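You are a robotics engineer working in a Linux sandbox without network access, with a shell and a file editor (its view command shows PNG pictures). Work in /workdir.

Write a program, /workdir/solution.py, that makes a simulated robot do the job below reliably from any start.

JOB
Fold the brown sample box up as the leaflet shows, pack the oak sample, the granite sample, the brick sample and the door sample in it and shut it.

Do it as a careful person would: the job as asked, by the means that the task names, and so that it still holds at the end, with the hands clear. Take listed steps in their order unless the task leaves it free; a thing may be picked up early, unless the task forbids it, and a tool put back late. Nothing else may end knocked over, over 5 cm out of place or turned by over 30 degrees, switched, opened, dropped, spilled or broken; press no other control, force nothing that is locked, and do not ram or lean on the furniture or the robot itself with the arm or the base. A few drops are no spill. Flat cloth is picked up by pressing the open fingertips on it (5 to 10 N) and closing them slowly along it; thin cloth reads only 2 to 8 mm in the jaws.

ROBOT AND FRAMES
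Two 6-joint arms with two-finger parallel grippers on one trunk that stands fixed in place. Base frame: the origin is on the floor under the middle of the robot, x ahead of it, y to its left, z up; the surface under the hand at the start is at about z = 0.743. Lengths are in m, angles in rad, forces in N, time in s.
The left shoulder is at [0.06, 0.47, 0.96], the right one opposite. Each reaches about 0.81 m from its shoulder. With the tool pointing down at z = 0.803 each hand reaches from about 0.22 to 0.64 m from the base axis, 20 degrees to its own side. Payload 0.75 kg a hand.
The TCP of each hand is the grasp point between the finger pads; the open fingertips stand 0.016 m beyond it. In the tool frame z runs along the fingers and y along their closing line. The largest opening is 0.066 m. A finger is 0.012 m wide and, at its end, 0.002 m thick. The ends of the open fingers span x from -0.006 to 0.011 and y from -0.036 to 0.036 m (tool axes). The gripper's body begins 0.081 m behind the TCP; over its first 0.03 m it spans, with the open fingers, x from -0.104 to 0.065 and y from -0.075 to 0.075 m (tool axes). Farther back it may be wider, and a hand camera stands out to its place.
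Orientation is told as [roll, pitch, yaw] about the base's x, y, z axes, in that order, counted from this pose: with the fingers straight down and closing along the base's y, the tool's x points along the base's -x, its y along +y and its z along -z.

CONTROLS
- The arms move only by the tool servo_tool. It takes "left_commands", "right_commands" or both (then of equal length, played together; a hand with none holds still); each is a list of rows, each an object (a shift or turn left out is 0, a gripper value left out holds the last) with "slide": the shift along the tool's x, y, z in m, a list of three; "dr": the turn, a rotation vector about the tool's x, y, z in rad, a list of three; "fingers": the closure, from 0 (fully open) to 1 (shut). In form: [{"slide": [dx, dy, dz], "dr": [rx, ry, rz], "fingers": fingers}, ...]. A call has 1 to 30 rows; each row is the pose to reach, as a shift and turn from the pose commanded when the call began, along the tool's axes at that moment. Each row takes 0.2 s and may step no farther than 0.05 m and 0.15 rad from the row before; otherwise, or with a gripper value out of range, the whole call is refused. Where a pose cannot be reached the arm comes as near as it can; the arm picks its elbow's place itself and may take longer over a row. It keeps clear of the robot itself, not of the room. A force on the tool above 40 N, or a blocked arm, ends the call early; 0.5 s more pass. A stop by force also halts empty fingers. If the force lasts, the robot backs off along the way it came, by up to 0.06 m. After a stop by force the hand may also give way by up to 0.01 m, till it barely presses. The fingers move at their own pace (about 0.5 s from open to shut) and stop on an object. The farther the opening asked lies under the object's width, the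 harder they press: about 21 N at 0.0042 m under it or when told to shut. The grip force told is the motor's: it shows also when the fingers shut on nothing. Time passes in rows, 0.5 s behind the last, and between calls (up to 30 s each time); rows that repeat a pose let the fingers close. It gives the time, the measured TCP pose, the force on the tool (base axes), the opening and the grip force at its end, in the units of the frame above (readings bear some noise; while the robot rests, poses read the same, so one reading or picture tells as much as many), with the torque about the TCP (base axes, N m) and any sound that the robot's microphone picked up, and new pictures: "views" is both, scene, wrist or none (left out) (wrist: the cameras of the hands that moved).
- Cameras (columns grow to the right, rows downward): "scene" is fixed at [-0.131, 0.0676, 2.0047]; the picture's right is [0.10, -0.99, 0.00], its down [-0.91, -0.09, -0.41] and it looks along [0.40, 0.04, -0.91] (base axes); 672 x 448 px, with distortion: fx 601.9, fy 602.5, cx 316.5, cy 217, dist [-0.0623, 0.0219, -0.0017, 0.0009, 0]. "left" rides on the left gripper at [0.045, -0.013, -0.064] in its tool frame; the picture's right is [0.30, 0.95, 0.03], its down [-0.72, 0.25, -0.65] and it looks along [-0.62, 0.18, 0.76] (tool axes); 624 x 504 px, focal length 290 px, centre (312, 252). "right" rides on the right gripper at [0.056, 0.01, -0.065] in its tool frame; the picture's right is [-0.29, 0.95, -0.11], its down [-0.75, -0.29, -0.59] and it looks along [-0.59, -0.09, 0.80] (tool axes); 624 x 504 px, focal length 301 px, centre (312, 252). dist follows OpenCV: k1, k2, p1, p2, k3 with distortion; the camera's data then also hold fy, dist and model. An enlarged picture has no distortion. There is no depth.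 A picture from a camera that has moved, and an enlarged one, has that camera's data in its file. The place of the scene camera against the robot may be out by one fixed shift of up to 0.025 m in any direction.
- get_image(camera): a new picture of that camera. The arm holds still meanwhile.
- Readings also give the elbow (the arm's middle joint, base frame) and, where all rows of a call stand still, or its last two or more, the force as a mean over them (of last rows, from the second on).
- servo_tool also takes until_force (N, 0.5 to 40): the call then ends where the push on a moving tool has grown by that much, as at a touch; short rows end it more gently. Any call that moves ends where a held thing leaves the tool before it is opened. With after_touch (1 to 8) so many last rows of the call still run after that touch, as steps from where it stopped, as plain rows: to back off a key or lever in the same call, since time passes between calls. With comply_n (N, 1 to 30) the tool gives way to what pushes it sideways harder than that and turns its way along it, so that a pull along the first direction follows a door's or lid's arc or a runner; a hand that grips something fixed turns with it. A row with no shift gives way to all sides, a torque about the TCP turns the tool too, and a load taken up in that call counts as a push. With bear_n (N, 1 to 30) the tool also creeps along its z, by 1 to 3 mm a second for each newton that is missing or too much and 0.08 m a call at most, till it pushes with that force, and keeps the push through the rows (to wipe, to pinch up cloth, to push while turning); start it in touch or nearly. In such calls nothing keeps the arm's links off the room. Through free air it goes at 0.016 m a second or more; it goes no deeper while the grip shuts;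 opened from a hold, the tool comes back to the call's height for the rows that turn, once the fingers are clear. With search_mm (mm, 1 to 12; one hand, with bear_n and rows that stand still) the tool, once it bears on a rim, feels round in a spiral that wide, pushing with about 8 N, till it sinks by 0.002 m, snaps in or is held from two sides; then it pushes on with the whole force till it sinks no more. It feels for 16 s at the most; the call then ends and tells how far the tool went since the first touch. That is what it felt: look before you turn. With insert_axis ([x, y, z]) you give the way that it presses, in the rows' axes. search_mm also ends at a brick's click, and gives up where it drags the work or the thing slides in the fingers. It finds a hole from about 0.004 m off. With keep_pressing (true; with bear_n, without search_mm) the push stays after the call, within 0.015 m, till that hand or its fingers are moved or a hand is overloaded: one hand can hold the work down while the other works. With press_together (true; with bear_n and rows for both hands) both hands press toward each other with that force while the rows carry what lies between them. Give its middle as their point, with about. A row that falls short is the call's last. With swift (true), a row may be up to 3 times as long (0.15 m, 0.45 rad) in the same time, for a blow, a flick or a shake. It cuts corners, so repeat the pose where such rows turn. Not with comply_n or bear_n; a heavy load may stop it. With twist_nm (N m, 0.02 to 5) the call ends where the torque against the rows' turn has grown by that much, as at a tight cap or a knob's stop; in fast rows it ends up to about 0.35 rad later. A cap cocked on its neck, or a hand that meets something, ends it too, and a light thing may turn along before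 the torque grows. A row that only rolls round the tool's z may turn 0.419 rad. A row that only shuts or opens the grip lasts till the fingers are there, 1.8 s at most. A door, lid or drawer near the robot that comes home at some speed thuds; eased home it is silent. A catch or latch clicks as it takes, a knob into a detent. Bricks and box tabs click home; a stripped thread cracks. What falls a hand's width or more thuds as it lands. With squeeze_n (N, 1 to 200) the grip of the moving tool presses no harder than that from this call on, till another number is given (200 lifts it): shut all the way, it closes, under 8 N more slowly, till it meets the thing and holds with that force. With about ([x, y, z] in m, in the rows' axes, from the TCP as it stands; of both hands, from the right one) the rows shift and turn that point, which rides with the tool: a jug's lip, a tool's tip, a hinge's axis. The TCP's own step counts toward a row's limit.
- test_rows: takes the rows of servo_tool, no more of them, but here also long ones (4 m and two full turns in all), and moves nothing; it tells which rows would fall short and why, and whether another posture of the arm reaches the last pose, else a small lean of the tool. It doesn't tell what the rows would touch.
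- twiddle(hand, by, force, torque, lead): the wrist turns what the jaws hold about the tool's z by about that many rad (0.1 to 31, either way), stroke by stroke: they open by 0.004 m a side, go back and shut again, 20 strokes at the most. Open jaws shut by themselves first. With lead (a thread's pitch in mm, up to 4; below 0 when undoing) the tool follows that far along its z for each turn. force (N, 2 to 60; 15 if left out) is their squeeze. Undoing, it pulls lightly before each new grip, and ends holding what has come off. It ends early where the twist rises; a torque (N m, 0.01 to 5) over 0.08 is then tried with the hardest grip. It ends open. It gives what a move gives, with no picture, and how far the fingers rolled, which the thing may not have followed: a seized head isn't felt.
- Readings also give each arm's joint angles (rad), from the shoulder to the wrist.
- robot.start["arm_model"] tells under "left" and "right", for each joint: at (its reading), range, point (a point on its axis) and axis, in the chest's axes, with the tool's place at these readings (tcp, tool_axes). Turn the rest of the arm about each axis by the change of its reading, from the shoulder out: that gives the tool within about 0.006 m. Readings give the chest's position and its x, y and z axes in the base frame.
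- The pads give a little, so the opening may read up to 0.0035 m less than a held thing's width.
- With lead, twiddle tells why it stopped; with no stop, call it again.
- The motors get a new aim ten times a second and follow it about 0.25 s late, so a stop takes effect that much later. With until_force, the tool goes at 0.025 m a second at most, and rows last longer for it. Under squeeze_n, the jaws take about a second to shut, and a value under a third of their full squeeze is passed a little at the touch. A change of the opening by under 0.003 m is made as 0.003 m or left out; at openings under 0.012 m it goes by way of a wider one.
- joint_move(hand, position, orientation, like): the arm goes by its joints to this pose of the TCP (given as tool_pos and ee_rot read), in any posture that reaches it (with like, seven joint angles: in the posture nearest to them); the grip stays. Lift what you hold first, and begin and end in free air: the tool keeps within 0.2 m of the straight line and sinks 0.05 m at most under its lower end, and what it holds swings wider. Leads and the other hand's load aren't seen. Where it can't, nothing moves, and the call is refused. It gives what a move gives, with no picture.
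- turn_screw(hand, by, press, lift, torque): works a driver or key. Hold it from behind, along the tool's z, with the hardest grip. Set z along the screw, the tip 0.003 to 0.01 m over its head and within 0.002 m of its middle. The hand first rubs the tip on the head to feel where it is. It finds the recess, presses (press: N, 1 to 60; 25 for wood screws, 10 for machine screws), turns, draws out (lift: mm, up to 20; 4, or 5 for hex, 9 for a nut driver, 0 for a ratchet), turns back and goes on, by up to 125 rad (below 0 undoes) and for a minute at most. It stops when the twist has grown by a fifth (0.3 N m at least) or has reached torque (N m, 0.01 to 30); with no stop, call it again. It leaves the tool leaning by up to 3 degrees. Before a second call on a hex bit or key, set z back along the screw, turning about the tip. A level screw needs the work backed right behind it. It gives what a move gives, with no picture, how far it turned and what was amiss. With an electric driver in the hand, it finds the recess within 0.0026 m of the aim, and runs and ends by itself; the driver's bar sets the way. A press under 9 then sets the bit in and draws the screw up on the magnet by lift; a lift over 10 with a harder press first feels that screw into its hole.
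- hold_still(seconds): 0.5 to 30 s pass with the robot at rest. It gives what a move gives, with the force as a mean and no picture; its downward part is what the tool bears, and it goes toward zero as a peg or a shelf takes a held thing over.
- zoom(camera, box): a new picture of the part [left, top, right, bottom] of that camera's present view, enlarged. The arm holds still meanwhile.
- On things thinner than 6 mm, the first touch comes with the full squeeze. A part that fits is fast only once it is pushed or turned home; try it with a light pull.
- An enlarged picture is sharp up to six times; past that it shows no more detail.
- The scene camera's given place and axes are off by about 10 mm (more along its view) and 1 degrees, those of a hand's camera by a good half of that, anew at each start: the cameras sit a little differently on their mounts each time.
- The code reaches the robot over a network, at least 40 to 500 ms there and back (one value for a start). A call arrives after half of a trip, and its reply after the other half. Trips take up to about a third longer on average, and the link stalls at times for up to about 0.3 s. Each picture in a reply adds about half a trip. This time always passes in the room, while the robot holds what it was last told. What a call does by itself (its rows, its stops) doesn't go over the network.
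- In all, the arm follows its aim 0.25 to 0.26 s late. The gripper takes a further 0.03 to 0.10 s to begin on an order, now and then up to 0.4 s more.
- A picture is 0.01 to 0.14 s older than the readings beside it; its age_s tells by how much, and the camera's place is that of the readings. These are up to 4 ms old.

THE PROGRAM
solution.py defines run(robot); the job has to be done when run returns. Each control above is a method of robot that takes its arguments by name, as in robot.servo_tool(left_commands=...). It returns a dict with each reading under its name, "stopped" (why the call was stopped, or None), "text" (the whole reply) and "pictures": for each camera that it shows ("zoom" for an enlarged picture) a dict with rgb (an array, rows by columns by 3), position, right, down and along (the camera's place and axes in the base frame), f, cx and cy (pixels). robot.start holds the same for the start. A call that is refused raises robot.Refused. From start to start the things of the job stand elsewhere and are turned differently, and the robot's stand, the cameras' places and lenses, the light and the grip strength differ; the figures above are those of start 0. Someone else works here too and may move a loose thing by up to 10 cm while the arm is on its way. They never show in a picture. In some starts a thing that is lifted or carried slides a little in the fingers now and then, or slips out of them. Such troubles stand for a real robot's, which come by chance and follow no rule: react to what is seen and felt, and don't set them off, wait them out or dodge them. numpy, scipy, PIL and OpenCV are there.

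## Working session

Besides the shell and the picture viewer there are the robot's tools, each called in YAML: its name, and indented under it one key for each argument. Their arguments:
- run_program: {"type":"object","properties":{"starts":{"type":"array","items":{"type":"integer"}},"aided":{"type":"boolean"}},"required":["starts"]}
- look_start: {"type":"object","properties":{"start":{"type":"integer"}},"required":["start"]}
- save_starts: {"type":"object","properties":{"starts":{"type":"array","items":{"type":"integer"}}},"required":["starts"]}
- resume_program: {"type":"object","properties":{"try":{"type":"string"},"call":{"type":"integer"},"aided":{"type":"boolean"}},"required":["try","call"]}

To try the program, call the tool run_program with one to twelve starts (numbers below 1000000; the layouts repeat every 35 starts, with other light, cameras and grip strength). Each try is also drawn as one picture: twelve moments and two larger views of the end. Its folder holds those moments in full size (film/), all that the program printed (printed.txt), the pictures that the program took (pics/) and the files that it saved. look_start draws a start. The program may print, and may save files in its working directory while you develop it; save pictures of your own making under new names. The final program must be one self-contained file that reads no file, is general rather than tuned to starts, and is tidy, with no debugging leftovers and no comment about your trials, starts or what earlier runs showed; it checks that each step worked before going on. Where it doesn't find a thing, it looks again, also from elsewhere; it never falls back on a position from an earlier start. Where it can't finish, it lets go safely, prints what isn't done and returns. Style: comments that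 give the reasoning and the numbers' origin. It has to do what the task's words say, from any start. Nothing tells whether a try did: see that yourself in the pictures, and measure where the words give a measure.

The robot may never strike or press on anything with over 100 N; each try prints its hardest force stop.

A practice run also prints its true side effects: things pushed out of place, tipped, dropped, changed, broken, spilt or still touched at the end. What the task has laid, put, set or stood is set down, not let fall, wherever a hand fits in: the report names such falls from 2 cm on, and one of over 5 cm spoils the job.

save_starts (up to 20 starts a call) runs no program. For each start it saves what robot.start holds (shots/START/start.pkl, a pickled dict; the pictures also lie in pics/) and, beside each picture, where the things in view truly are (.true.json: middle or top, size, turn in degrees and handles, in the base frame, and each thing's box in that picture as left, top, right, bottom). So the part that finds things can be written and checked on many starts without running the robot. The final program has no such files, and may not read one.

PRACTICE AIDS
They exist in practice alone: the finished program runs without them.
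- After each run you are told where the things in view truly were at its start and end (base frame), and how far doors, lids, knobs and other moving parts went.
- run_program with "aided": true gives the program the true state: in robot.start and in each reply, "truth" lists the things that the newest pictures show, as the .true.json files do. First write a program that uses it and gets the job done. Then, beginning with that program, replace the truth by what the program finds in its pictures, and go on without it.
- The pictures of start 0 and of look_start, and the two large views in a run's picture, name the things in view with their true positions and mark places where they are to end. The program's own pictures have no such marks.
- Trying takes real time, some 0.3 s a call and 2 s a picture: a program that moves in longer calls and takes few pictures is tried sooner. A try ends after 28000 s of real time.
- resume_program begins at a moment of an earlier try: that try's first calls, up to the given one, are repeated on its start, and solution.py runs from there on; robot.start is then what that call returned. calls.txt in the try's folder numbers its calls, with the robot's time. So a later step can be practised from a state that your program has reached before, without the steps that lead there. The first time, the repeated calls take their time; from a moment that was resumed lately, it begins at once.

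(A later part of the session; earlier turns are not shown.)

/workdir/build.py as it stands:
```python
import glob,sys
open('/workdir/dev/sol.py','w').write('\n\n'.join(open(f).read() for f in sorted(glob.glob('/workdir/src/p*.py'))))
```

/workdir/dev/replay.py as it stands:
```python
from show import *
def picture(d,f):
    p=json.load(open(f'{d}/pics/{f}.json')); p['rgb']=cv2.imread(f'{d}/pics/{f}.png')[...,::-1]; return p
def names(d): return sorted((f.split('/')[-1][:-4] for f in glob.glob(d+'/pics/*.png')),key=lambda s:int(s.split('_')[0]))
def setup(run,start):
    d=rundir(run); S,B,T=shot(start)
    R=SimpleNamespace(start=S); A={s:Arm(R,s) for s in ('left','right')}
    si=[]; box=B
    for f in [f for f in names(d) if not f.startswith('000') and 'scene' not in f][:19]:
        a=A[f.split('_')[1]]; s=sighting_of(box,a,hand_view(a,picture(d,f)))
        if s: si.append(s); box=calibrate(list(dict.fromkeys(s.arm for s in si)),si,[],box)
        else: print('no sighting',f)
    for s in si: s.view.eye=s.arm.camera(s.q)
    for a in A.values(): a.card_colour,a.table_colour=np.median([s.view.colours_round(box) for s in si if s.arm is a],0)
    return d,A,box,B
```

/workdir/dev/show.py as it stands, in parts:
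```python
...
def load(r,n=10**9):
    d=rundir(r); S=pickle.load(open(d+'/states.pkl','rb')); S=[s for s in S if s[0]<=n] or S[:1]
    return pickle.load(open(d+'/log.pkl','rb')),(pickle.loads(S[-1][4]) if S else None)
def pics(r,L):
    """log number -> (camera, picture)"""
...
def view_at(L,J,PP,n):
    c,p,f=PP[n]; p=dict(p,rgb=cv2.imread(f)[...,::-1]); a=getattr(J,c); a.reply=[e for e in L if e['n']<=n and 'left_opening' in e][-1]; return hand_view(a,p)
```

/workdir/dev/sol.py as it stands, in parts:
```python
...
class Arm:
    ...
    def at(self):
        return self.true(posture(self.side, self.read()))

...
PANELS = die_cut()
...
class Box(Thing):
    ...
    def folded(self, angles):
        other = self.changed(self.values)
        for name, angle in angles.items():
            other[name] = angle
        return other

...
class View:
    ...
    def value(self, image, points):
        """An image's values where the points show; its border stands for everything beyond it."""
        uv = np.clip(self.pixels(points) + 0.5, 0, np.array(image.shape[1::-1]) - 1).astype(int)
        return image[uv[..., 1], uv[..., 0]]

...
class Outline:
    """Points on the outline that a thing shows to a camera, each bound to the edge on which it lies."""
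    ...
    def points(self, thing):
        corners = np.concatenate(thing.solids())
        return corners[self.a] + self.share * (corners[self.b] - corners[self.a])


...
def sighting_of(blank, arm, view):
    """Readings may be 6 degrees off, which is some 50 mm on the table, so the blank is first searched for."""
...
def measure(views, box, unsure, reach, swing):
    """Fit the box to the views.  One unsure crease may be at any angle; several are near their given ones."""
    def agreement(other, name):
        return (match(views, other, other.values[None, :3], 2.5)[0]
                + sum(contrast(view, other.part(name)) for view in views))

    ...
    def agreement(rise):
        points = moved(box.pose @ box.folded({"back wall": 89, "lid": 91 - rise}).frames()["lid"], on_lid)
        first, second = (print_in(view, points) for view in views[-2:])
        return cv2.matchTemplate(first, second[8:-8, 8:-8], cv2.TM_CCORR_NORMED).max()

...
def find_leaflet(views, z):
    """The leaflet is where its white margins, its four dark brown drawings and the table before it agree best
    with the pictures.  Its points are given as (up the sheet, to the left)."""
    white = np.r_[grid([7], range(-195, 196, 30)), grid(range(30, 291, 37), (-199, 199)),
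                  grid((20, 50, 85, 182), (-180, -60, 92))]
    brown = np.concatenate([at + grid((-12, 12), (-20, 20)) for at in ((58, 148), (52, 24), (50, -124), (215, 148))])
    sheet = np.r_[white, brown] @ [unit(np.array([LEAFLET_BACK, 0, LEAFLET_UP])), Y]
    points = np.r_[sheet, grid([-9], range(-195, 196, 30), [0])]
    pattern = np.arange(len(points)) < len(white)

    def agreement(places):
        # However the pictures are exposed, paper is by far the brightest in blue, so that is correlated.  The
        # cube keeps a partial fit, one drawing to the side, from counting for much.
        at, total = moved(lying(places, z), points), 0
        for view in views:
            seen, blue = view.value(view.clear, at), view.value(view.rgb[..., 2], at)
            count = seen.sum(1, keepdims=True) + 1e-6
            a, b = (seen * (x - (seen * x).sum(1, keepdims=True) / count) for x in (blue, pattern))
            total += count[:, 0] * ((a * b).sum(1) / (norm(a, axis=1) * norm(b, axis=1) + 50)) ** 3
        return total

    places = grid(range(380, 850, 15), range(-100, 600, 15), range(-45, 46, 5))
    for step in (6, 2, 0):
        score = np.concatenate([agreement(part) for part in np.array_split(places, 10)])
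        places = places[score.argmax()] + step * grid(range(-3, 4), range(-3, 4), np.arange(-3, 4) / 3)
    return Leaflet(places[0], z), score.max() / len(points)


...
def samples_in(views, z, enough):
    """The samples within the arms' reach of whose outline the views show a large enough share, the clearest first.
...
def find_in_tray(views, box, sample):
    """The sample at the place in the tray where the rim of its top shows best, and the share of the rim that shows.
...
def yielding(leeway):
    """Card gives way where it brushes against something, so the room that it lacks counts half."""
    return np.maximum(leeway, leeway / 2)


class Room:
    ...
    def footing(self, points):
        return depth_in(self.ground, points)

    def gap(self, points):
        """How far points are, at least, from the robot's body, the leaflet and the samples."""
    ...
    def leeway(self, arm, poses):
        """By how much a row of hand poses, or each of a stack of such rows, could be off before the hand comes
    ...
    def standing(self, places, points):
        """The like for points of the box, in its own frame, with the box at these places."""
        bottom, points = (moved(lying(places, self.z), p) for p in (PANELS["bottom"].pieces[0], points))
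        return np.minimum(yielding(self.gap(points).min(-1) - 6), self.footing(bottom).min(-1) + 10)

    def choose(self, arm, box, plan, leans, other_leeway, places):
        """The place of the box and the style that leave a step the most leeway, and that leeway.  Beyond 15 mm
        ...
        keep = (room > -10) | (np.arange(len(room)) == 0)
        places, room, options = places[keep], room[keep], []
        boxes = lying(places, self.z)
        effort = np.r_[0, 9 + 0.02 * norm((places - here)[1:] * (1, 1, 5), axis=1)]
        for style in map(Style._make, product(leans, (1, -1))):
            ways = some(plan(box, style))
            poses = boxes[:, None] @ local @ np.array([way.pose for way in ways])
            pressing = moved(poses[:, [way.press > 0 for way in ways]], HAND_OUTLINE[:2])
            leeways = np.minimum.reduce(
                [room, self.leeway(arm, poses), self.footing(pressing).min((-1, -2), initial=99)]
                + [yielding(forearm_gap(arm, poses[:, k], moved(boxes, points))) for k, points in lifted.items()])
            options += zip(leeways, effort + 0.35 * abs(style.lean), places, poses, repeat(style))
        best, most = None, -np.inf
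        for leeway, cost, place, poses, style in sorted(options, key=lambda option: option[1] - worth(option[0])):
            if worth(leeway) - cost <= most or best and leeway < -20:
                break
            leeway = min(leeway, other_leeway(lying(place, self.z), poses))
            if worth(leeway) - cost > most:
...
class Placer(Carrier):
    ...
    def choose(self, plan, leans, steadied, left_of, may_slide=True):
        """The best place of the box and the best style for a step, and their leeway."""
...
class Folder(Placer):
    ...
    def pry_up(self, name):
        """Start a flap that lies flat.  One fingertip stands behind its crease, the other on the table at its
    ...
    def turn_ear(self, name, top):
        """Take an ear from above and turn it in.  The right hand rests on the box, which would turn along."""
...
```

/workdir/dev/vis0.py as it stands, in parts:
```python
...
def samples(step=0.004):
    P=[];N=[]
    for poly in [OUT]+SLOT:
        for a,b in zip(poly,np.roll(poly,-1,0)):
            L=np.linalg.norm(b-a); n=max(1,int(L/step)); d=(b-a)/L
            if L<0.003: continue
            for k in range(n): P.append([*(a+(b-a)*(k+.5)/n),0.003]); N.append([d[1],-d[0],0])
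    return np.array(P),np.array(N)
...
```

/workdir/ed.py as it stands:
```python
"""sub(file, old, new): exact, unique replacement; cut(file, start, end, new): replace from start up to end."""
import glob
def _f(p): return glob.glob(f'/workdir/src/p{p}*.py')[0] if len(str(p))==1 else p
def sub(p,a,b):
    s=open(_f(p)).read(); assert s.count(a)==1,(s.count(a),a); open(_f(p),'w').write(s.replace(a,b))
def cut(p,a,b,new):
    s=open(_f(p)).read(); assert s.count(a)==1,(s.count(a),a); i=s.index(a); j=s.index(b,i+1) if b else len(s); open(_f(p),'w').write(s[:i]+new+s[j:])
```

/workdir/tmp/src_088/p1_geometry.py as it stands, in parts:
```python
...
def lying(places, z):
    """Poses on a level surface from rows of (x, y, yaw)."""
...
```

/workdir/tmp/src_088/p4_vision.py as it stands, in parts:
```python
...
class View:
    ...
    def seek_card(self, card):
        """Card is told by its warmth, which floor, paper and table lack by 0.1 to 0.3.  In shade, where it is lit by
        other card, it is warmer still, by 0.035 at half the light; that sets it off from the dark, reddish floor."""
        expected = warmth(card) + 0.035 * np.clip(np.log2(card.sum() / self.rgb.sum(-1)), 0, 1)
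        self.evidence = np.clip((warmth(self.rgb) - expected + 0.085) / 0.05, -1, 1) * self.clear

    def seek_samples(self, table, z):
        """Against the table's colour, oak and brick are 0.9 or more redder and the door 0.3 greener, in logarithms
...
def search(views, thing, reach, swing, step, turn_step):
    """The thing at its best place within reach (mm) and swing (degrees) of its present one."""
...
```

```bash
cd /workdir && cat > dev/d.py <<'E'
from replay import *
import tracemalloc, resource, sol
print('base',resource.getrusage(0).ru_maxrss//1024)
L,J=load('095_start185',200); harness.P=SimpleNamespace(); 
PP=pics('095_start185',L)
tracemalloc.start()
def T(name,f):
    tracemalloc.reset_peak(); a=tracemalloc.get_traced_memory()[0]; t=time.time(); r=f(); print(name,'peak MB',(tracemalloc.get_traced_memory()[1]-a)>>20,'kept',(tracemalloc.get_traced_memory()[0]-a)>>20,'%.1fs'%(time.time()-t)); return r
class Stop(Exception): pass
def app(plan,leans=(0,),steadied=False,left_of=-np.inf):
    T('choose',lambda:J.choose(plan,leans,steadied,left_of)); raise Stop
J.approach=app; J.box=J.box.folded({'far side':87})
for f in (lambda:J.pry_up('near side'),lambda:J.turn_ear('far front ear',140),J.tip_forward):
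    try: f()
    except Stop: pass
ns=sorted(n for n in PP if PP[n][0]=='left')
V=T('views',lambda:[view_at(L,J,PP,n) for n in ns[:19]])
for v in V: v.seek_card(J.left.card_colour)
T('leaflet',lambda:find_leaflet(V,J.box.z))
T('measure',lambda:measure(V[-2:],J.box,[],130,30))
T('measure wide',lambda:measure(V[-4:],J.box,[],260,90))
T('blank',lambda:search(V[-1:],J.box,240,60,14,4))
T('tray',lambda:find_in_tray(V[-2:],J.box,J.room.samples[0]))
T('sighting',lambda:sighting_of(J.box,J.left,V[0]))
for v in V[:3]: v.seek_samples(J.left.table_colour,J.box.z)
T('samples',lambda:samples_in(V[:3],J.box.z,.7))
E
./py dev/d.py; grep -n "^def match" -A32 src/p4_vision.py; grep -n "^def moved" -A4 src/p1_geometry.py
```

```text
base 92
choose peak MB 546 kept 0 8.6s
choose peak MB 181 kept 0 1.1s
choose peak MB 364 kept 0 6.3s
views peak MB 134 kept 113 0.9s
leaflet peak MB 23 kept 0 2.5s
measure peak MB 88 kept 0 1.9s
measure wide peak MB 79 kept 0 3.5s
blank peak MB 15 kept 0 0.2s
tray peak MB 65 kept 0 0.2s
sighting peak MB 28 kept 0 0.3s
samples peak MB 8 kept 0 2.2s
125:def match(views, thing, places, margin):
126-    """For each place, the length of outline that has the thing inside and none of it outside, at this margin,
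127-    less the length of which that is not so."""
128-    total = np.zeros(len(places))
129-    for view in views:
130-        outline = Outline(view, thing, 1.5 * margin)
131-        points, step = outline.points(thing), margin * outline.outward
132-        for k in range(0, len(places), 2000):
133-            T = lying(places[k:k + 2000], thing.z)
134-            inside, outside = (view.value(view.evidence, moved(T, points + d)) for d in (-step, step))
135-            total[k:k + 2000] += 1.5 * margin * np.minimum(inside, -outside).sum(1)
136-    return total
137-
138-
139-def search(views, thing, reach, swing, step, turn_step):
140-    """The thing at its best place within reach (mm) and swing (degrees) of its present one."""
141-    def both_ways(most, by):
142-        return by * np.arange(-round(most / by), round(most / by) + 1)
143-
144-    places = thing.values[:3] + grid(both_ways(reach, step), both_ways(reach, step), both_ways(swing, turn_step))
145-    return thing.changed(np.r_[places[match(views, thing, places, step).argmax()], thing.values[3:]])
146-
147-
148-def edges_near(view, points, outward, reach):
149-    """Where the evidence falls off within reach (pixels) of each outline point: the pixel, the edge's normal, and
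150-    whether the point is in sight and whether an edge was found."""
151-    at = view.pixels(points)
152-    along = unit(view.pixels(points + 0.1 * np.cross(Z, outward)) - at)
153-    normal = view.pixels(points + 0.1 * outward) - at
154-    normal = unit(normal - along * (normal * along).sum(1, keepdims=True))
155-    steps = np.arange(-reach - 3, reach + 3.1, 0.5)
156-    line = at[:, None] + steps[:, None] * normal[:, None]
157-    profile, clear = (ndimage.map_coordinates(image, [line[..., 1], line[..., 0]], order=1)
98:def moved(T, points):
99-    """Points (n x 3) under a pose or a stack of poses, or one point under one pose."""
100-    points = np.asarray(points, float)
101-    if points.ndim == 1:
102-        return T[:3, :3] @ points + T[:3, 3]
```

```bash
cd /workdir && sed -n 104,121p src/p1_geometry.py; cat > tmp/e.py <<'E'
from ed import *
sub(1,'''def moved(T, points):''','''def in_parts(function, rows):
    """A function of many rows, taken a few hundred at a time to spare memory."""
    return np.concatenate([function(rows[k:k + 300]) for k in range(0, len(rows), 300)])


def moved(T, points):''')
sub(5,'np.concatenate([agreement(part) for part in np.array_split(places, 10)])','in_parts(agreement, places)')
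sub(5,'''        score = in_parts(agreement, places)
''','''        score = in_parts(agreement, places)
''')
cut(4,'''    total = np.zeros(len(places))
    for view in views:
        outline = Outline(view, thing, 1.5 * margin)''','def search(','''    def agreement(view, points, step, places):
        T = lying(places, thing.z)
        inside, outside = (view.value(view.evidence, moved(T, points + d)) for d in (-step, step))
        return 1.5 * margin * np.minimum(inside, -outside).sum(1)

    outlines = [Outline(view, thing, 1.5 * margin) for view in views]
    return sum(in_parts(partial(agreement, view, outline.points(thing), margin * outline.outward), places)
               for view, outline in zip(views, outlines))


''')
sub(6,'''        bottom, points = (moved(lying(places, self.z), p) for p in (PANELS["bottom"].pieces[0], points))
        return np.minimum(yielding(self.gap(points).min(-1) - 6), self.footing(bottom).min(-1) + 10)
''','''        def at(poses):
            return np.minimum(yielding(self.gap(moved(poses, points)).min(-1) - 6),
                              self.footing(moved(poses, PANELS["bottom"].pieces[0])).min(-1) + 10)

        return in_parts(at, lying(places, self.z))
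''')
sub(6,'''            leeways = np.minimum.reduce(
                [room, self.leeway(arm, poses), self.footing(pressing).min((-1, -2), initial=99)]''','''            leeways = np.minimum.reduce(
                [room, in_parts(partial(self.leeway, arm), poses), self.footing(pressing).min((-1, -2), initial=99)]''')
E
PYTHONPATH=. python3 tmp/e.py; ./py dev/d.py; grep -h "hangs True" runs/095*/log.txt; grep -h "took" runs/095*/log.txt | awk '{print $5}' | sort -n | tr '\n' ' '; grep -n -B12 -A3 "SETBACK" runs/095_start175/log.txt | cut -c1-170 | head -50; grep -A12 raise_front runs/095_start182/log.txt | cut -c1-170 | head -30
```

```text
def grid(*axes):
    return np.stack(np.meshgrid(*axes, indexing="ij"), -1).reshape(-1, len(axes)).astype(float)


def hand_pose(point, along=-Z, closing=Y):
    along = unit(np.asarray(along, float))
    closing = unit(np.asarray(closing) - along * np.dot(closing, along))
    return pose(np.column_stack([np.cross(closing, along), closing, along]), point)


def straight(A, B, step, swing):
    """Poses from just after A to B, at most step (mm) and swing (degrees) apart."""
    D = inv(A) @ B
    v = np.r_[D[:3, 3], Rotation.from_matrix(D[:3, :3]).as_rotvec()]
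    n = int(max(norm(v[:3]) / step, np.degrees(norm(v[3:])) / swing)) + 1
    return [A @ nudge(v * k / n) for k in range(1, n + 1)]
base 92
choose peak MB 45 kept 0 2.1s
choose peak MB 20 kept 0 0.8s
choose peak MB 23 kept 0 3.9s
views peak MB 134 kept 113 1.2s
leaflet peak MB 3 kept 0 2.7s
measure peak MB 13 kept 0 1.0s
measure wide peak MB 13 kept 0 2.8s
blank peak MB 3 kept 0 0.2s
tray peak MB 65 kept 0 0.9s
sighting peak MB 11 kept 0 0.3s
samples peak MB 8 kept 0 2.2s
-4.3 -3.6 -3.5 -3.3 -3.2 -3.1 -3.1 -2.6 -2.4 -2.4 -2.3 -2.2 -2.1 -2.0 -2.0 -1.9 -1.7 -1.7 -1.7 -1.6 -1.3 -1.3 -1.3 -1.2 -1.2 -1.1 -1.1 -1.1 -1.0 -1.0 -1.0 -1.0 -0.9 -0.9 -0.8 -0.8 -0.7 -0.7 -0.6 -0.6 -0.5 -0.5 -0.4 -0.4 -0.4 -0.4 -0.4 -0.4 -0.4 -0.3 -0.3 -0.3 -0.2 -0.2 -0.2 -0.2 -0.2 -0.2 -0.1 -0.0 0.0 0.1 0.1 0.1 0.2 0.2 0.2 0.3 0.3 0.3 0.4 0.4 0.5 0.5 0.6 0.7 0.7 0.9 0.9 0.9 0.9 1.0 1.0 1.1 2.5 189-1002 2896s    take right [ 422. -137.   31.] [3. 0. 7.]
190-1010 2918s    took dz 1.0
191-1010 2918s    carry right [293. -38. 752.]
192-1015 2929s   lay_in_tray [290. -40.  30.] [3. 0. 7.]
193-1015 2929s    take left [290. -40.  30.] [3. 0. 7.]
194-1026 2956s    took dz -3.3
195-1026 2956s    carry left [400. 245. 755.]
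196-1035 2982s    look 437 220 8.2 (d2,-5,0 t0) n337 0.94 F8
197-1035 2982s    tray [-38.  34.] 1.00
198-1035 2982s  pack 4
199-1035 2982s   lay_elsewhere [545. -73. 105.] 
200-1035 2982s    take right [545. -73. 105.] [ 4.  0. 11.]
201:1050 3016s     SETBACK in take the fingers have not got hold of a sample
202-1050 3016s  let_go 
203-1059 3042s  look 437 220 8.2 (d2,-5,0 t0) n337 0.96 F6
204-1059 3042s  pack 4
--
237-1142 3312s    sample [556.2  15.1 100.3  57.8  28.3  45. ] 58 0.73 False oak s d[-4. -7.] -1 size[66. 42. 24.]
238-1142 3312s    sample [ 611.8 -376.5  100.2   81.1   47.7   20.6] 43 0.50 False -
239-1142 3312s    sample [ 602.5 -364.8   98.5   54.9   20.4   45. ] 21 0.36 False -
240-1143 3318s   lay_elsewhere [563.  21. 100.] 
241-1143 3318s    take left [563.  21. 100.] [-5.  0. 12.]
242-1151 3336s    took dz 0.3
243-1151 3336s    carry left [326. -22. 757.]
244-1162 3360s   lay_in_tray [330. -20.  30.] [3. 0. 7.]
245-1162 3360s    take left [330. -20.  30.] [3. 0. 7.]
246-1169 3383s    took dz -1.2
247-1169 3383s    carry left [473. 198. 755.]
248-1170 3386s     STOP stopped in row 6 (left hand): the held thing left the tool; the commanded pose is now the measured one
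249:1170 3386s     SETBACK in carry stopped in row 6 (left hand): the held thing left the tool; the commanded pose is now the measured o
250-1170 3386s  let_go 
251-1177 3402s  look 437 220 8.1 (d2,-5,0 t0) n326 0.94 F20
252-1177 3402s  pack 4
332 860s  raise_front 
332 860s   tip_forward 
332 860s    choose [425. 260.  -8.] 0 -1 lee 15
332 860s    slide_to [425. 260.  -8.]
344 898s    look 427 258 -7.9 (d-3,-1,0 t0) n404 0.94 F8
344 898s    choose [427. 258.  -8.] 0 -1 lee 13
371 964s   look 426 207 -9.6 (d-3,-0,0 t0) fw=26/27 rs=85/84 lfe=85/80 rbe=-10/-7 n426 0.94 F32
371 964s   SETBACK in raise_front the front wall has not come up
371 964s  let_go 
376 975s  look 426 207 -9.5 (d-3,-0,0 t0) n409 0.97 F12
376 975s  raise_front 
376 975s   tip_forward 
376 975s    choose [425. 260.  -8.] 0 -1 lee 15
376 975s    slide_to [425. 260.  -8.]
388 1013s    look 426 258 -8.6 (d-3,-0,0 t0) n416 0.98 F8
388 1013s    choose [426. 258.  -9.] 0 -1 lee 15
412 1079s   look 423 213 -8.4 (d-2,0,-0 t0) fw=45/46 rs=83/82 lfe=85/83 n411 0.96 F27
412 1079s  lock_front 
412 1079s   roll_front 
412 1079s    choose [395. 260. -16.] 0 -1 lee 16
412 1079s    slide_to [395. 260. -16.]
425 1119s    look 397 259 -16.1 (d-3,0,-0 t0) n439 0.98 F7
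425 1119s    choose [397. 259. -16.] 0 -1 lee 15
```

```bash
cd /workdir && python3 build.py && cp dev/sol.py solution.py && cp solution.py tmp/sol_096.py && awk 'length>120' solution.py | wc -l; python3 -m pyflakes solution.py 2>&1 | head; wc -l solution.py; sed -n 1,30p solution.py; df -h /workdir | tail -1
```

```text
0
python3.13: No module named pyflakes
2124 solution.py
"""Fold the brown mailer box, pack the four samples in it and shut it.

The left hand does all the folding, in the leaflet's order, and packs; the right hand steadies the box and brings
over the samples that lie beyond the left one's reach.  Before each step the box is measured anew, by fitting a
hinged model of it to pictures of the hand camera, and is slid to where the arm has room for that step.  After
each step it is measured again, and the step is repeated if it has not worked.

Lengths are in mm and forces in N.  Joint angles are in rad, all other angles in degrees.  A pose is a 4 x 4
matrix; a hand's pose is that of the middle between its fingertips.
"""
import re
from collections import namedtuple
from contextlib import suppress
from functools import partial
from itertools import product, repeat
from types import SimpleNamespace

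import cv2
import numpy as np
from numpy.linalg import inv, norm
from scipy import ndimage
from scipy.optimize import least_squares
from scipy.spatial.distance import cdist
from scipy.spatial.transform import Rotation


class Setback(Exception):
    """A step went wrong in a way that a new look and a new try may put right."""


/dev/vda        252G   12G   70G  15% /
```

run_program:
  starts: [187,188,189,190,191,192,193,194,195,196,197,198]

```text
start 187: the program ran to its end; ended at 2553 s after 1006 calls; force stops 0; side effects: none; picture: runs/096_start187/film.png
truly, at the start (base frame, m): brown sample box middle [0.375, 0.388, 0.732], turned 13.0 degrees; oak sample middle [0.322, 0.025, 0.741], turned -145.0 degrees; brown sample box inside top [0.374, 0.389, 0.734], turned 13.0 degrees; granite sample middle [0.509, 0.095, 0.741], turned -120.0 degrees; brick sample middle [0.425, 0.074, 0.74], turned 78.0 degrees; door sample middle [0.504, 0.0, 0.739], turned 82.0 degrees; brown sample box back wall middle [0.349, 0.494, 0.732], turned to -0.0 degrees (shut 90.0, open 0.0); brown sample box left back ear middle [0.229, 0.464, 0.732], turned to 0.0 degrees (shut 90.0, open 0.0); brown sample box right back ear middle [0.47, 0.521, 0.732], turned to 0.0 degrees (shut 90.0, open 0.0); brown sample box left side middle [0.254, 0.359, 0.732], turned to 0.0 degrees (shut 90.0, open 0.0); brown sample box right side middle [0.496, 0.416, 0.732], turned to 0.0 degrees (shut 90.0, open 0.0); brown sample box lid middle [0.325, 0.595, 0.732], turned to 0.0 degrees (shut 90.0, open 0.0); brown sample box front wall middle [0.4, 0.281, 0.732], turned to -0.0 degrees (shut 90.0, open 0.0); brown sample box left lid wing middle [0.214, 0.572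, 0.732], turned to 0.0 degrees (shut 90.0, open 0.0); brown sample box right lid wing middle [0.435, 0.625, 0.732], turned to 0.0 degrees (shut 90.0, open 0.0); leaflet middle [0.613, 0.527, 0.863], turned -79.0 degrees
truly, at the end (base frame, m): brown sample box middle [0.372, 0.277, 0.732], turned 14.0 degrees; brown sample box left back ear middle [0.288, 0.337, 0.76], turned to 89.5 degrees (shut 90.0, open 0.0); brown sample box back wall middle [0.352, 0.358, 0.76], turned to 87.8 degrees (shut 90.0, open 0.0); brown sample box lid middle [0.37, 0.284, 0.784], turned to 94.3 degrees (shut 90.0, open 0.0); brown sample box left lid wing middle [0.284, 0.26, 0.763], turned to 97.0 degrees (shut 90.0, open 0.0); brown sample box left side middle [0.278, 0.254, 0.76], turned to 89.7 degrees (shut 90.0, open 0.0); brown sample box right side middle [0.466, 0.301, 0.76], turned to 89.7 degrees (shut 90.0, open 0.0); brown sample box wall top middle [0.391, 0.201, 0.788], turned to 83.2 degrees (shut 90.0, open 0.0); brown sample box lid flap middle [0.389, 0.209, 0.758], turned to 85.5 degrees (shut 90.0, open 0.0); brown sample box inner wall middle [0.39, 0.205, 0.761], turned to 96.0 degrees (shut 90.0, open 0.0); brown sample box front wall middle [0.392, 0.198, 0.76], turned to 89.5 degrees (shut 90.0, open 0.0); leaflet middle [0.613, 0.527, 0.863], turned -79.0 degrees
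truly, parts that move: brown sample box back wall turns from 90 (shut) to 0 (open) degrees: -0 at the start, -2 to 90.6 on the way, 87.8 at the end; brown sample box left back ear turns from 90 (shut) to 0 (open) degrees: 0 at the start, -22.3 to 148.7 on the way, 89.5 at the end; brown sample box right back ear turns from 90 (shut) to 0 (open) degrees: 0 at the start, -24 to 148.7 on the way, 89.5 at the end; brown sample box left side turns from 90 (shut) to 0 (open) degrees: 0 at the start, 0 to 145.7 on the way, 89.7 at the end; brown sample box right side turns from 90 (shut) to 0 (open) degrees: 0 at the start, 0 to 146.3 on the way, 89.7 at the end; brown sample box lid turns from 90 (shut) to 0 (open) degrees: 0 at the start, -1.5 to 94.3 on the way, 94.3 at the end; brown sample box front wall turns from 90 (shut) to 0 (open) degrees: -0 at the start, -0.5 to 91 on the way, 89.5 at the end; brown sample box left lid wing turns from 90 (shut) to 0 (open) degrees: 0 at the start, 0 to 163.2 on the way, 97 at the end
Setback while trying to pack sample 2 of 4: a sample is no longer where it was.
The box is folded, packed and shut.

start 188: the program ran to its end; ended at 2831 s after 1125 calls; force stops 1, the hardest at 40 N; side effects: none; picture: runs/096_start188/film.png
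truly, at the start (base frame, m): brown sample box middle [0.398, 0.283, 0.744], turned -17.0 degrees; oak sample middle [0.333, -0.114, 0.755], turned 141.0 degrees; brown sample box inside top [0.399, 0.285, 0.746], turned -17.0 degrees; granite sample middle [0.502, 0.044, 0.753], turned 172.0 degrees; brick sample middle [0.421, -0.004, 0.754], turned -84.0 degrees; door sample middle [0.515, -0.054, 0.752], turned 80.0 degrees; brown sample box front wall middle [0.366, 0.179, 0.744], turned to -0.0 degrees (shut 90.0, open 0.0); brown sample box wall top middle [0.357, 0.149, 0.744], turned to -0.0 degrees (shut 90.0, open 0.0); brown sample box inner wall middle [0.348, 0.12, 0.744], turned to -0.0 degrees (shut 90.0, open 0.0); brown sample box left front ear middle [0.248, 0.217, 0.744], turned to -0.0 degrees (shut 90.0, open 0.0); brown sample box left side middle [0.279, 0.32, 0.744], turned to 0.0 degrees (shut 90.0, open 0.0); brown sample box right front ear middle [0.485, 0.144, 0.744], turned to -0.0 degrees (shut 90.0, open 0.0); brown sample box right side middle [0.517, 0.246, 0.744], turned to 0.0 degrees (shut 90.0, open 0.0); brown sample box back wall middle [0.43, 0.387, 0.744], turned to -0.0 degrees (shut 90.0, open 0.0); brown sample box left back ear middle [0.311, 0.422, 0.744], turned to 0.0 degrees (shut 90.0, open 0.0); brown sample box right back ear middle [0.548, 0.349, 0.744], turned to 0.0 degrees (shut 90.0, open 0.0)
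truly, at the end (base frame, m): brown sample box back wall middle [0.379, 0.362, 0.772], turned to 87.9 degrees (shut 90.0, open 0.0); brown sample box lid middle [0.399, 0.289, 0.796], turned to 94.5 degrees (shut 90.0, open 0.0); brown sample box left lid wing middle [0.312, 0.262, 0.775], turned to 91.5 degrees (shut 90.0, open 0.0); brown sample box left side middle [0.308, 0.256, 0.772], turned to 89.7 degrees (shut 90.0, open 0.0); brown sample box right lid wing middle [0.487, 0.31, 0.775], turned to 95.7 degrees (shut 90.0, open 0.0); brown sample box right side middle [0.494, 0.308, 0.772], turned to 89.7 degrees (shut 90.0, open 0.0); brown sample box wall top middle [0.422, 0.206, 0.8], turned to 82.4 degrees (shut 90.0, open 0.0); brown sample box lid flap middle [0.42, 0.215, 0.77], turned to 85.3 degrees (shut 90.0, open 0.0); brown sample box inner wall middle [0.421, 0.21, 0.773], turned to 96.8 degrees (shut 90.0, open 0.0); brown sample box front wall middle [0.423, 0.203, 0.772], turned to 89.5 degrees (shut 90.0, open 0.0); air scrubber switch middle [0.529, -0.301, 0.615], turned to -0.0 degrees (shut 0.0, open 50.0)
truly, parts that move: brown sample box front wall turns from 90 (shut) to 0 (open) degrees: -0 at the start, -0 to 90.6 on the way, 89.5 at the end; brown sample box wall top turns from 90 (shut) to 0 (open) degrees: -0 at the start, -0 to 98.5 on the way, 82.4 at the end; brown sample box inner wall turns from 90 (shut) to 0 (open) degrees: -0 at the start, -0 to 108 on the way, 96.8 at the end; brown sample box left front ear turns from 90 (shut) to 0 (open) degrees: -0 at the start, -21.1 to 140.6 on the way, 89.6 at the end; brown sample box left side turns from 90 (shut) to 0 (open) degrees: 0 at the start, 0 to 145.4 on the way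, 89.7 at the end; brown sample box right front ear turns from 90 (shut) to 0 (open) degrees: -0 at the start, -24.1 to 141.2 on the way, 89.6 at the end; brown sample box right side turns from 90 (shut) to 0 (open) degrees: 0 at the start, 0 to 146.5 on the way, 89.7 at the end; brown sample box back wall turns from 90 (shut) to 0 (open) degrees: -0 at the start, -2 to 90.7 on the way, 87.9 at the end
Setback while trying to fold the near side: stopped in row 1 (left hand): the force on the tool passed its limit at 40 N (the readings are from after the stop); the commanded pose is now the measured one.
Setback while trying to pack sample 2 of 4: stopped in row 12 (left hand): the held thing left the tool; the commanded pose is now the measured one.
The box is folded, packed and shut.

start 189: the program ran to its end; ended at 2713 s after 1076 calls; force stops 0; side effects: none; picture: runs/096_start189/film.png
truly, at the start (base frame, m): brown sample box middle [0.447, 0.251, 0.747], turned -31.0 degrees; oak sample middle [0.422, -0.026, 0.756], turned 108.0 degrees; brown sample box inside top [0.448, 0.253, 0.749], turned -31.0 degrees; granite sample middle [0.342, -0.046, 0.756], turned -63.0 degrees; brick sample middle [0.534, -0.006, 0.755], turned 133.0 degrees; door sample middle [0.494, -0.169, 0.755], turned -30.0 degrees; brown sample box left side middle [0.341, 0.315, 0.747], turned to 0.0 degrees (shut 90.0, open 0.0); brown sample box left front ear middle [0.285, 0.223, 0.747], turned to -0.0 degrees (shut 90.0, open 0.0); brown sample box front wall middle [0.391, 0.157, 0.747], turned to -0.0 degrees (shut 90.0, open 0.0); brown sample box wall top middle [0.375, 0.131, 0.747], turned to -0.0 degrees (shut 90.0, open 0.0); brown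 sample box left back ear middle [0.396, 0.407, 0.747], turned to 0.0 degrees (shut 90.0, open 0.0); brown sample box back wall middle [0.503, 0.345, 0.747], turned to -0.0 degrees (shut 90.0, open 0.0); brown sample box inner wall middle [0.359, 0.105, 0.747], turned to -0.0 degrees (shut 90.0, open 0.0); brown sample box right side middle [0.554, 0.187, 0.747], turned to 0.0 degrees (shut 90.0, open 0.0); brown sample box right front ear middle [0.498, 0.095, 0.747], turned to -0.0 degrees (shut 90.0, open 0.0); brown sample box right back ear middle [0.609, 0.28, 0.747], turned to 0.0 degrees (shut 90.0, open 0.0)
truly, at the end (base frame, m): brown sample box left lid wing middle [0.352, 0.281, 0.777], turned to 90.7 degrees (shut 90.0, open 0.0); brown sample box left side middle [0.345, 0.279, 0.775], turned to 89.7 degrees (shut 90.0, open 0.0); brown sample box back wall middle [0.467, 0.316, 0.775], turned to 87.9 degrees (shut 90.0, open 0.0); brown sample box lid middle [0.437, 0.247, 0.799], turned to 94.5 degrees (shut 90.0, open 0.0); brown sample box wall top middle [0.402, 0.168, 0.802], turned to 84.2 degrees (shut 90.0, open 0.0); brown sample box lid flap middle [0.406, 0.176, 0.772], turned to 85.3 degrees (shut 90.0, open 0.0); brown sample box inner wall middle [0.404, 0.172, 0.776], turned to 95.0 degrees (shut 90.0, open 0.0); brown sample box front wall middle [0.401, 0.165, 0.775], turned to 89.5 degrees (shut 90.0, open 0.0); brown sample box right lid wing middle [0.516, 0.209, 0.778], turned to 102.5 degrees (shut 90.0, open 0.0); brown sample box right side middle [0.522, 0.201, 0.775], turned to 89.7 degrees (shut 90.0, open 0.0); air scrubber switch middle [0.491, -0.379, 0.618], turned to -0.0 degrees (shut 0.0, open 50.0)
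truly, parts that move: brown sample box left side turns from 90 (shut) to 0 (open) degrees: 0 at the start, 0 to 145.3 on the way, 89.7 at the end; brown sample box left front ear turns from 90 (shut) to 0 (open) degrees: -0 at the start, -20.8 to 141.4 on the way, 89.6 at the end; brown sample box front wall turns from 90 (shut) to 0 (open) degrees: -0 at the start, -0.3 to 91.3 on the way, 89.5 at the end; brown sample box wall top turns from 90 (shut) to 0 (open) degrees: -0 at the start, -0 to 98.1 on the way, 84.2 at the end; brown sample box left back ear turns from 90 (shut) to 0 (open) degrees: 0 at the start, -21.1 to 147.7 on the way, 89.8 at the end; brown sample box back wall turns from 90 (shut) to 0 (open) degrees: -0 at the start, -1.9 to 90.5 on the way, 87.9 at the end; brown sample box inner wall turns from 90 (shut) to 0 (open) degrees: -0 at the start, -0.1 to 107.4 on the way, 95 at the end; brown sample box right side turns from 90 (shut) to 0 (open) degrees: 0 at the start, 0 to 145.1 on the way, 89.7 at the end
The box is folded, packed and shut.

start 190: the program ran to its end; ended at 2534 s after 951 calls; force stops 0; side effects: none; picture: runs/096_start190/film.png
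truly, at the start (base frame, m): brown sample box middle [0.459, 0.227, 0.736], turned 1.0 degrees; oak sample middle [0.474, -0.18, 0.747], turned -110.0 degrees; brown sample box inside top [0.459, 0.229, 0.738], turned 1.0 degrees; granite sample middle [0.56, -0.145, 0.744], turned 91.0 degrees; brick sample middle [0.231, -0.124, 0.745], turned 97.0 degrees; door sample middle [0.397, -0.081, 0.743], turned -98.0 degrees; brown sample box left front ear middle [0.338, 0.117, 0.736], turned to -0.0 degrees (shut 90.0, open 0.0); brown sample box left side middle [0.335, 0.224, 0.736], turned to 0.0 degrees (shut 90.0, open 0.0); brown sample box front wall middle [0.462, 0.118, 0.736], turned to -0.0 degrees (shut 90.0, open 0.0); brown sample box wall top middle [0.462, 0.087, 0.736], turned to -0.0 degrees (shut 90.0, open 0.0); brown sample box inner wall middle [0.463, 0.057, 0.736], turned to -0.0 degrees (shut 90.0, open 0.0); brown sample box left back ear middle [0.333, 0.332, 0.736], turned to 0.0 degrees (shut 90.0, open 0.0); brown sample box back wall middle [0.457, 0.336, 0.736], turned to -0.0 degrees (shut 90.0, open 0.0); brown sample box right front ear middle [0.586, 0.122, 0.736], turned to -0.0 degrees (shut 90.0, open 0.0); brown sample box right side middle [0.583, 0.23, 0.736], turned to 0.0 degrees (shut 90.0, open 0.0); brown sample box left lid wing middle [0.341, 0.441, 0.736], turned to 0.0 degrees (shut 90.0, open 0.0)
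truly, at the end (base frame, m): brown sample box middle [0.422, 0.26, 0.736], turned 5.0 degrees; brown sample box left back ear middle [0.348, 0.333, 0.764], turned to 89.5 degrees (shut 90.0, open 0.0); brown sample box back wall middle [0.415, 0.343, 0.764], turned to 87.9 degrees (shut 90.0, open 0.0); brown sample box left lid wing middle [0.332, 0.257, 0.767], turned to 95.3 degrees (shut 90.0, open 0.0); brown sample box left side middle [0.325, 0.252, 0.764], turned to 89.7 degrees (shut 90.0, open 0.0); brown sample box lid middle [0.421, 0.267, 0.788], turned to 94.5 degrees (shut 90.0, open 0.0); brown sample box wall top middle [0.428, 0.182, 0.792], turned to 82.2 degrees (shut 90.0, open 0.0); brown sample box lid flap middle [0.428, 0.19, 0.762], turned to 85.3 degrees (shut 90.0, open 0.0); brown sample box inner wall middle [0.428, 0.186, 0.765], turned to 97.0 degrees (shut 90.0, open 0.0); brown sample box right side middle [0.518, 0.268, 0.764], turned to 89.7 degrees (shut 90.0, open 0.0); brown sample box front wall middle [0.429, 0.179, 0.764], turned to 89.5 degrees (shut 90.0, open 0.0); air scrubber switch middle [0.38, -0.373, 0.607], turned to -0.0 degrees (shut 0.0, open 50.0)
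truly, parts that move: brown sample box left front ear turns from 90 (shut) to 0 (open) degrees: -0 at the start, -20.5 to 141 on the way, 89.6 at the end; brown sample box left side turns from 90 (shut) to 0 (open) degrees: 0 at the start, 0 to 145.1 on the way, 89.7 at the end; brown sample box front wall turns from 90 (shut) to 0 (open) degrees: -0 at the start, -2 to 90.6 on the way, 89.5 at the end; brown sample box wall top turns from 90 (shut) to 0 (open) degrees: -0 at the start, -0 to 97.5 on the way, 82.2 at the end; brown sample box inner wall turns from 90 (shut) to 0 (open) degrees: -0 at the start, -0 to 108.3 on the way, 97 at the end; brown sample box left back ear turns from 90 (shut) to 0 (open) degrees: 0 at the start, -20.7 to 148.3 on the way, 89.5 at the end; brown sample box back wall turns from 90 (shut) to 0 (open) degrees: -0 at the start, -2 to 90.6 on the way, 87.9 at the end; brown sample box right front ear turns from 90 (shut) to 0 (open) degrees: -0 at the start, -18.9 to 141 on the way, 89.6 at the end
The box is folded, packed and shut.

start 191: the program ran to its end; ended at 2504 s after 1050 calls; force stops 0; side effects: none; picture: runs/096_start191/film.png
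truly, at the start (base frame, m): brown sample box middle [0.362, 0.254, 0.739], turned 22.0 degrees; oak sample middle [0.519, -0.092, 0.748], turned -82.0 degrees; brown sample box inside top [0.361, 0.256, 0.74], turned 22.0 degrees; granite sample middle [0.418, -0.041, 0.747], turned 19.0 degrees; brick sample middle [0.307, 0.014, 0.747], turned 131.0 degrees; door sample middle [0.426, -0.123, 0.747], turned -36.0 degrees; brown sample box right side middle [0.477, 0.301, 0.739], turned to 0.0 degrees (shut 90.0, open 0.0); brown sample box right back ear middle [0.436, 0.401, 0.739], turned to 0.0 degrees (shut 90.0, open 0.0); leaflet middle [0.641, 0.427, 0.87], turned -75.0 degrees; brown sample box inner wall middle [0.427, 0.097, 0.739], turned to -0.0 degrees (shut 90.0, open 0.0); brown sample box left front ear middle [0.288, 0.108, 0.739], turned to -0.0 degrees (shut 90.0, open 0.0); brown sample box back wall middle [0.32, 0.355, 0.739], turned to -0.0 degrees (shut 90.0, open 0.0); brown sample box wall top middle [0.415, 0.125, 0.739], turned to -0.0 degrees (shut 90.0, open 0.0); brown sample box right front ear middle [0.518, 0.202, 0.739], turned to -0.0 degrees (shut 90.0, open 0.0); brown sample box front wall middle [0.404, 0.153, 0.739], turned to -0.0 degrees (shut 90.0, open 0.0); brown sample box right lid wing middle [0.384, 0.498, 0.739], turned to 0.0 degrees (shut 90.0, open 0.0)
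truly, at the end (base frame, m): brown sample box middle [0.386, 0.263, 0.739], turned 15.0 degrees; brown sample box left back ear middle [0.301, 0.322, 0.766], turned to 89.5 degrees (shut 90.0, open 0.0); brown sample box back wall middle [0.365, 0.343, 0.766], turned to 87.8 degrees (shut 90.0, open 0.0); brown sample box lid middle [0.384, 0.27, 0.791], turned to 94.2 degrees (shut 90.0, open 0.0); brown sample box left lid wing middle [0.296, 0.244, 0.77], turned to 92.5 degrees (shut 90.0, open 0.0); brown sample box left side middle [0.292, 0.239, 0.766], turned to 89.7 degrees (shut 90.0, open 0.0); brown sample box right side middle [0.479, 0.288, 0.766], turned to 89.7 degrees (shut 90.0, open 0.0); brown sample box wall top middle [0.406, 0.187, 0.794], turned to 82.0 degrees (shut 90.0, open 0.0); brown sample box lid flap middle [0.404, 0.195, 0.765], turned to 85.6 degrees (shut 90.0, open 0.0); brown sample box left front ear middle [0.341, 0.17, 0.766], turned to 89.6 degrees (shut 90.0, open 0.0); brown sample box inner wall middle [0.405, 0.191, 0.767], turned to 97.2 degrees (shut 90.0, open 0.0); brown sample box front wall middle [0.406, 0.184, 0.766], turned to 89.5 degrees (shut 90.0, open 0.0); leaflet middle [0.641, 0.427, 0.87], turned -75.0 degrees; air scrubber switch middle [0.527, -0.339, 0.609], turned to -0.0 degrees (shut 0.0, open 50.0)
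truly, parts that move: brown sample box right side turns from 90 (shut) to 0 (open) degrees: 0 at the start, 0 to 146.3 on the way, 89.7 at the end; brown sample box right back ear turns from 90 (shut) to 0 (open) degrees: 0 at the start, -23.9 to 147.7 on the way, 89.5 at the end; brown sample box inner wall turns from 90 (shut) to 0 (open) degrees: -0 at the start, -0 to 109.3 on the way, 97.2 at the end; brown sample box left front ear turns from 90 (shut) to 0 (open) degrees: -0 at the start, -21.5 to 139.9 on the way, 89.6 at the end; brown sample box back wall turns from 90 (shut) to 0 (open) degrees: -0 at the start, -30.1 to 90.6 on the way, 87.8 at the end; brown sample box wall top turns from 90 (shut) to 0 (open) degrees: -0 at the start, -0 to 98.4 on the way, 82 at the end; brown sample box right front ear turns from 90 (shut) to 0 (open) degrees: -0 at the start, -23.7 to 141.1 on the way, 89.6 at the end; brown sample box front wall turns from 90 (shut) to 0 (open) degrees: -0 at the start, -0 to 90.7 on the way, 89.5 at the end
The box is folded, packed and shut.

start 192: the program ran to its end; ended at 2436 s after 952 calls; force stops 0; side effects: none; picture: runs/096_start192/film.png
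truly, at the start (base frame, m): brown sample box middle [0.347, 0.178, 0.743], turned 23.0 degrees; oak sample middle [0.428, -0.057, 0.752], turned -87.0 degrees; brown sample box inside top [0.346, 0.179, 0.744], turned 23.0 degrees; granite sample middle [0.622, -0.159, 0.751], turned 40.0 degrees; brick sample middle [0.317, -0.082, 0.751], turned 179.0 degrees; door sample middle [0.369, -0.159, 0.75], turned -166.0 degrees; brown sample box left side middle [0.233, 0.128, 0.743], turned to 0.0 degrees (shut 90.0, open 0.0); brown sample box left front ear middle [0.276, 0.03, 0.743], turned to -0.0 degrees (shut 90.0, open 0.0); brown sample box left back ear middle [0.19, 0.227, 0.743], turned to 0.0 degrees (shut 90.0, open 0.0); brown sample box front wall middle [0.39, 0.078, 0.743], turned to -0.0 degrees (shut 90.0, open 0.0); brown sample box wall top middle [0.402, 0.049, 0.743], turned to -0.0 degrees (shut 90.0, open 0.0); brown sample box back wall middle [0.303, 0.278, 0.743], turned to -0.0 degrees (shut 90.0, open 0.0); brown sample box inner wall middle [0.415, 0.021, 0.743], turned to -0.0 degrees (shut 90.0, open 0.0); brown sample box right side middle [0.461, 0.227, 0.743], turned to 0.0 degrees (shut 90.0, open 0.0); brown sample box left lid wing middle [0.157, 0.332, 0.743], turned to 0.0 degrees (shut 90.0, open 0.0); brown sample box right front ear middle [0.503, 0.128, 0.743], turned to -0.0 degrees (shut 90.0, open 0.0)
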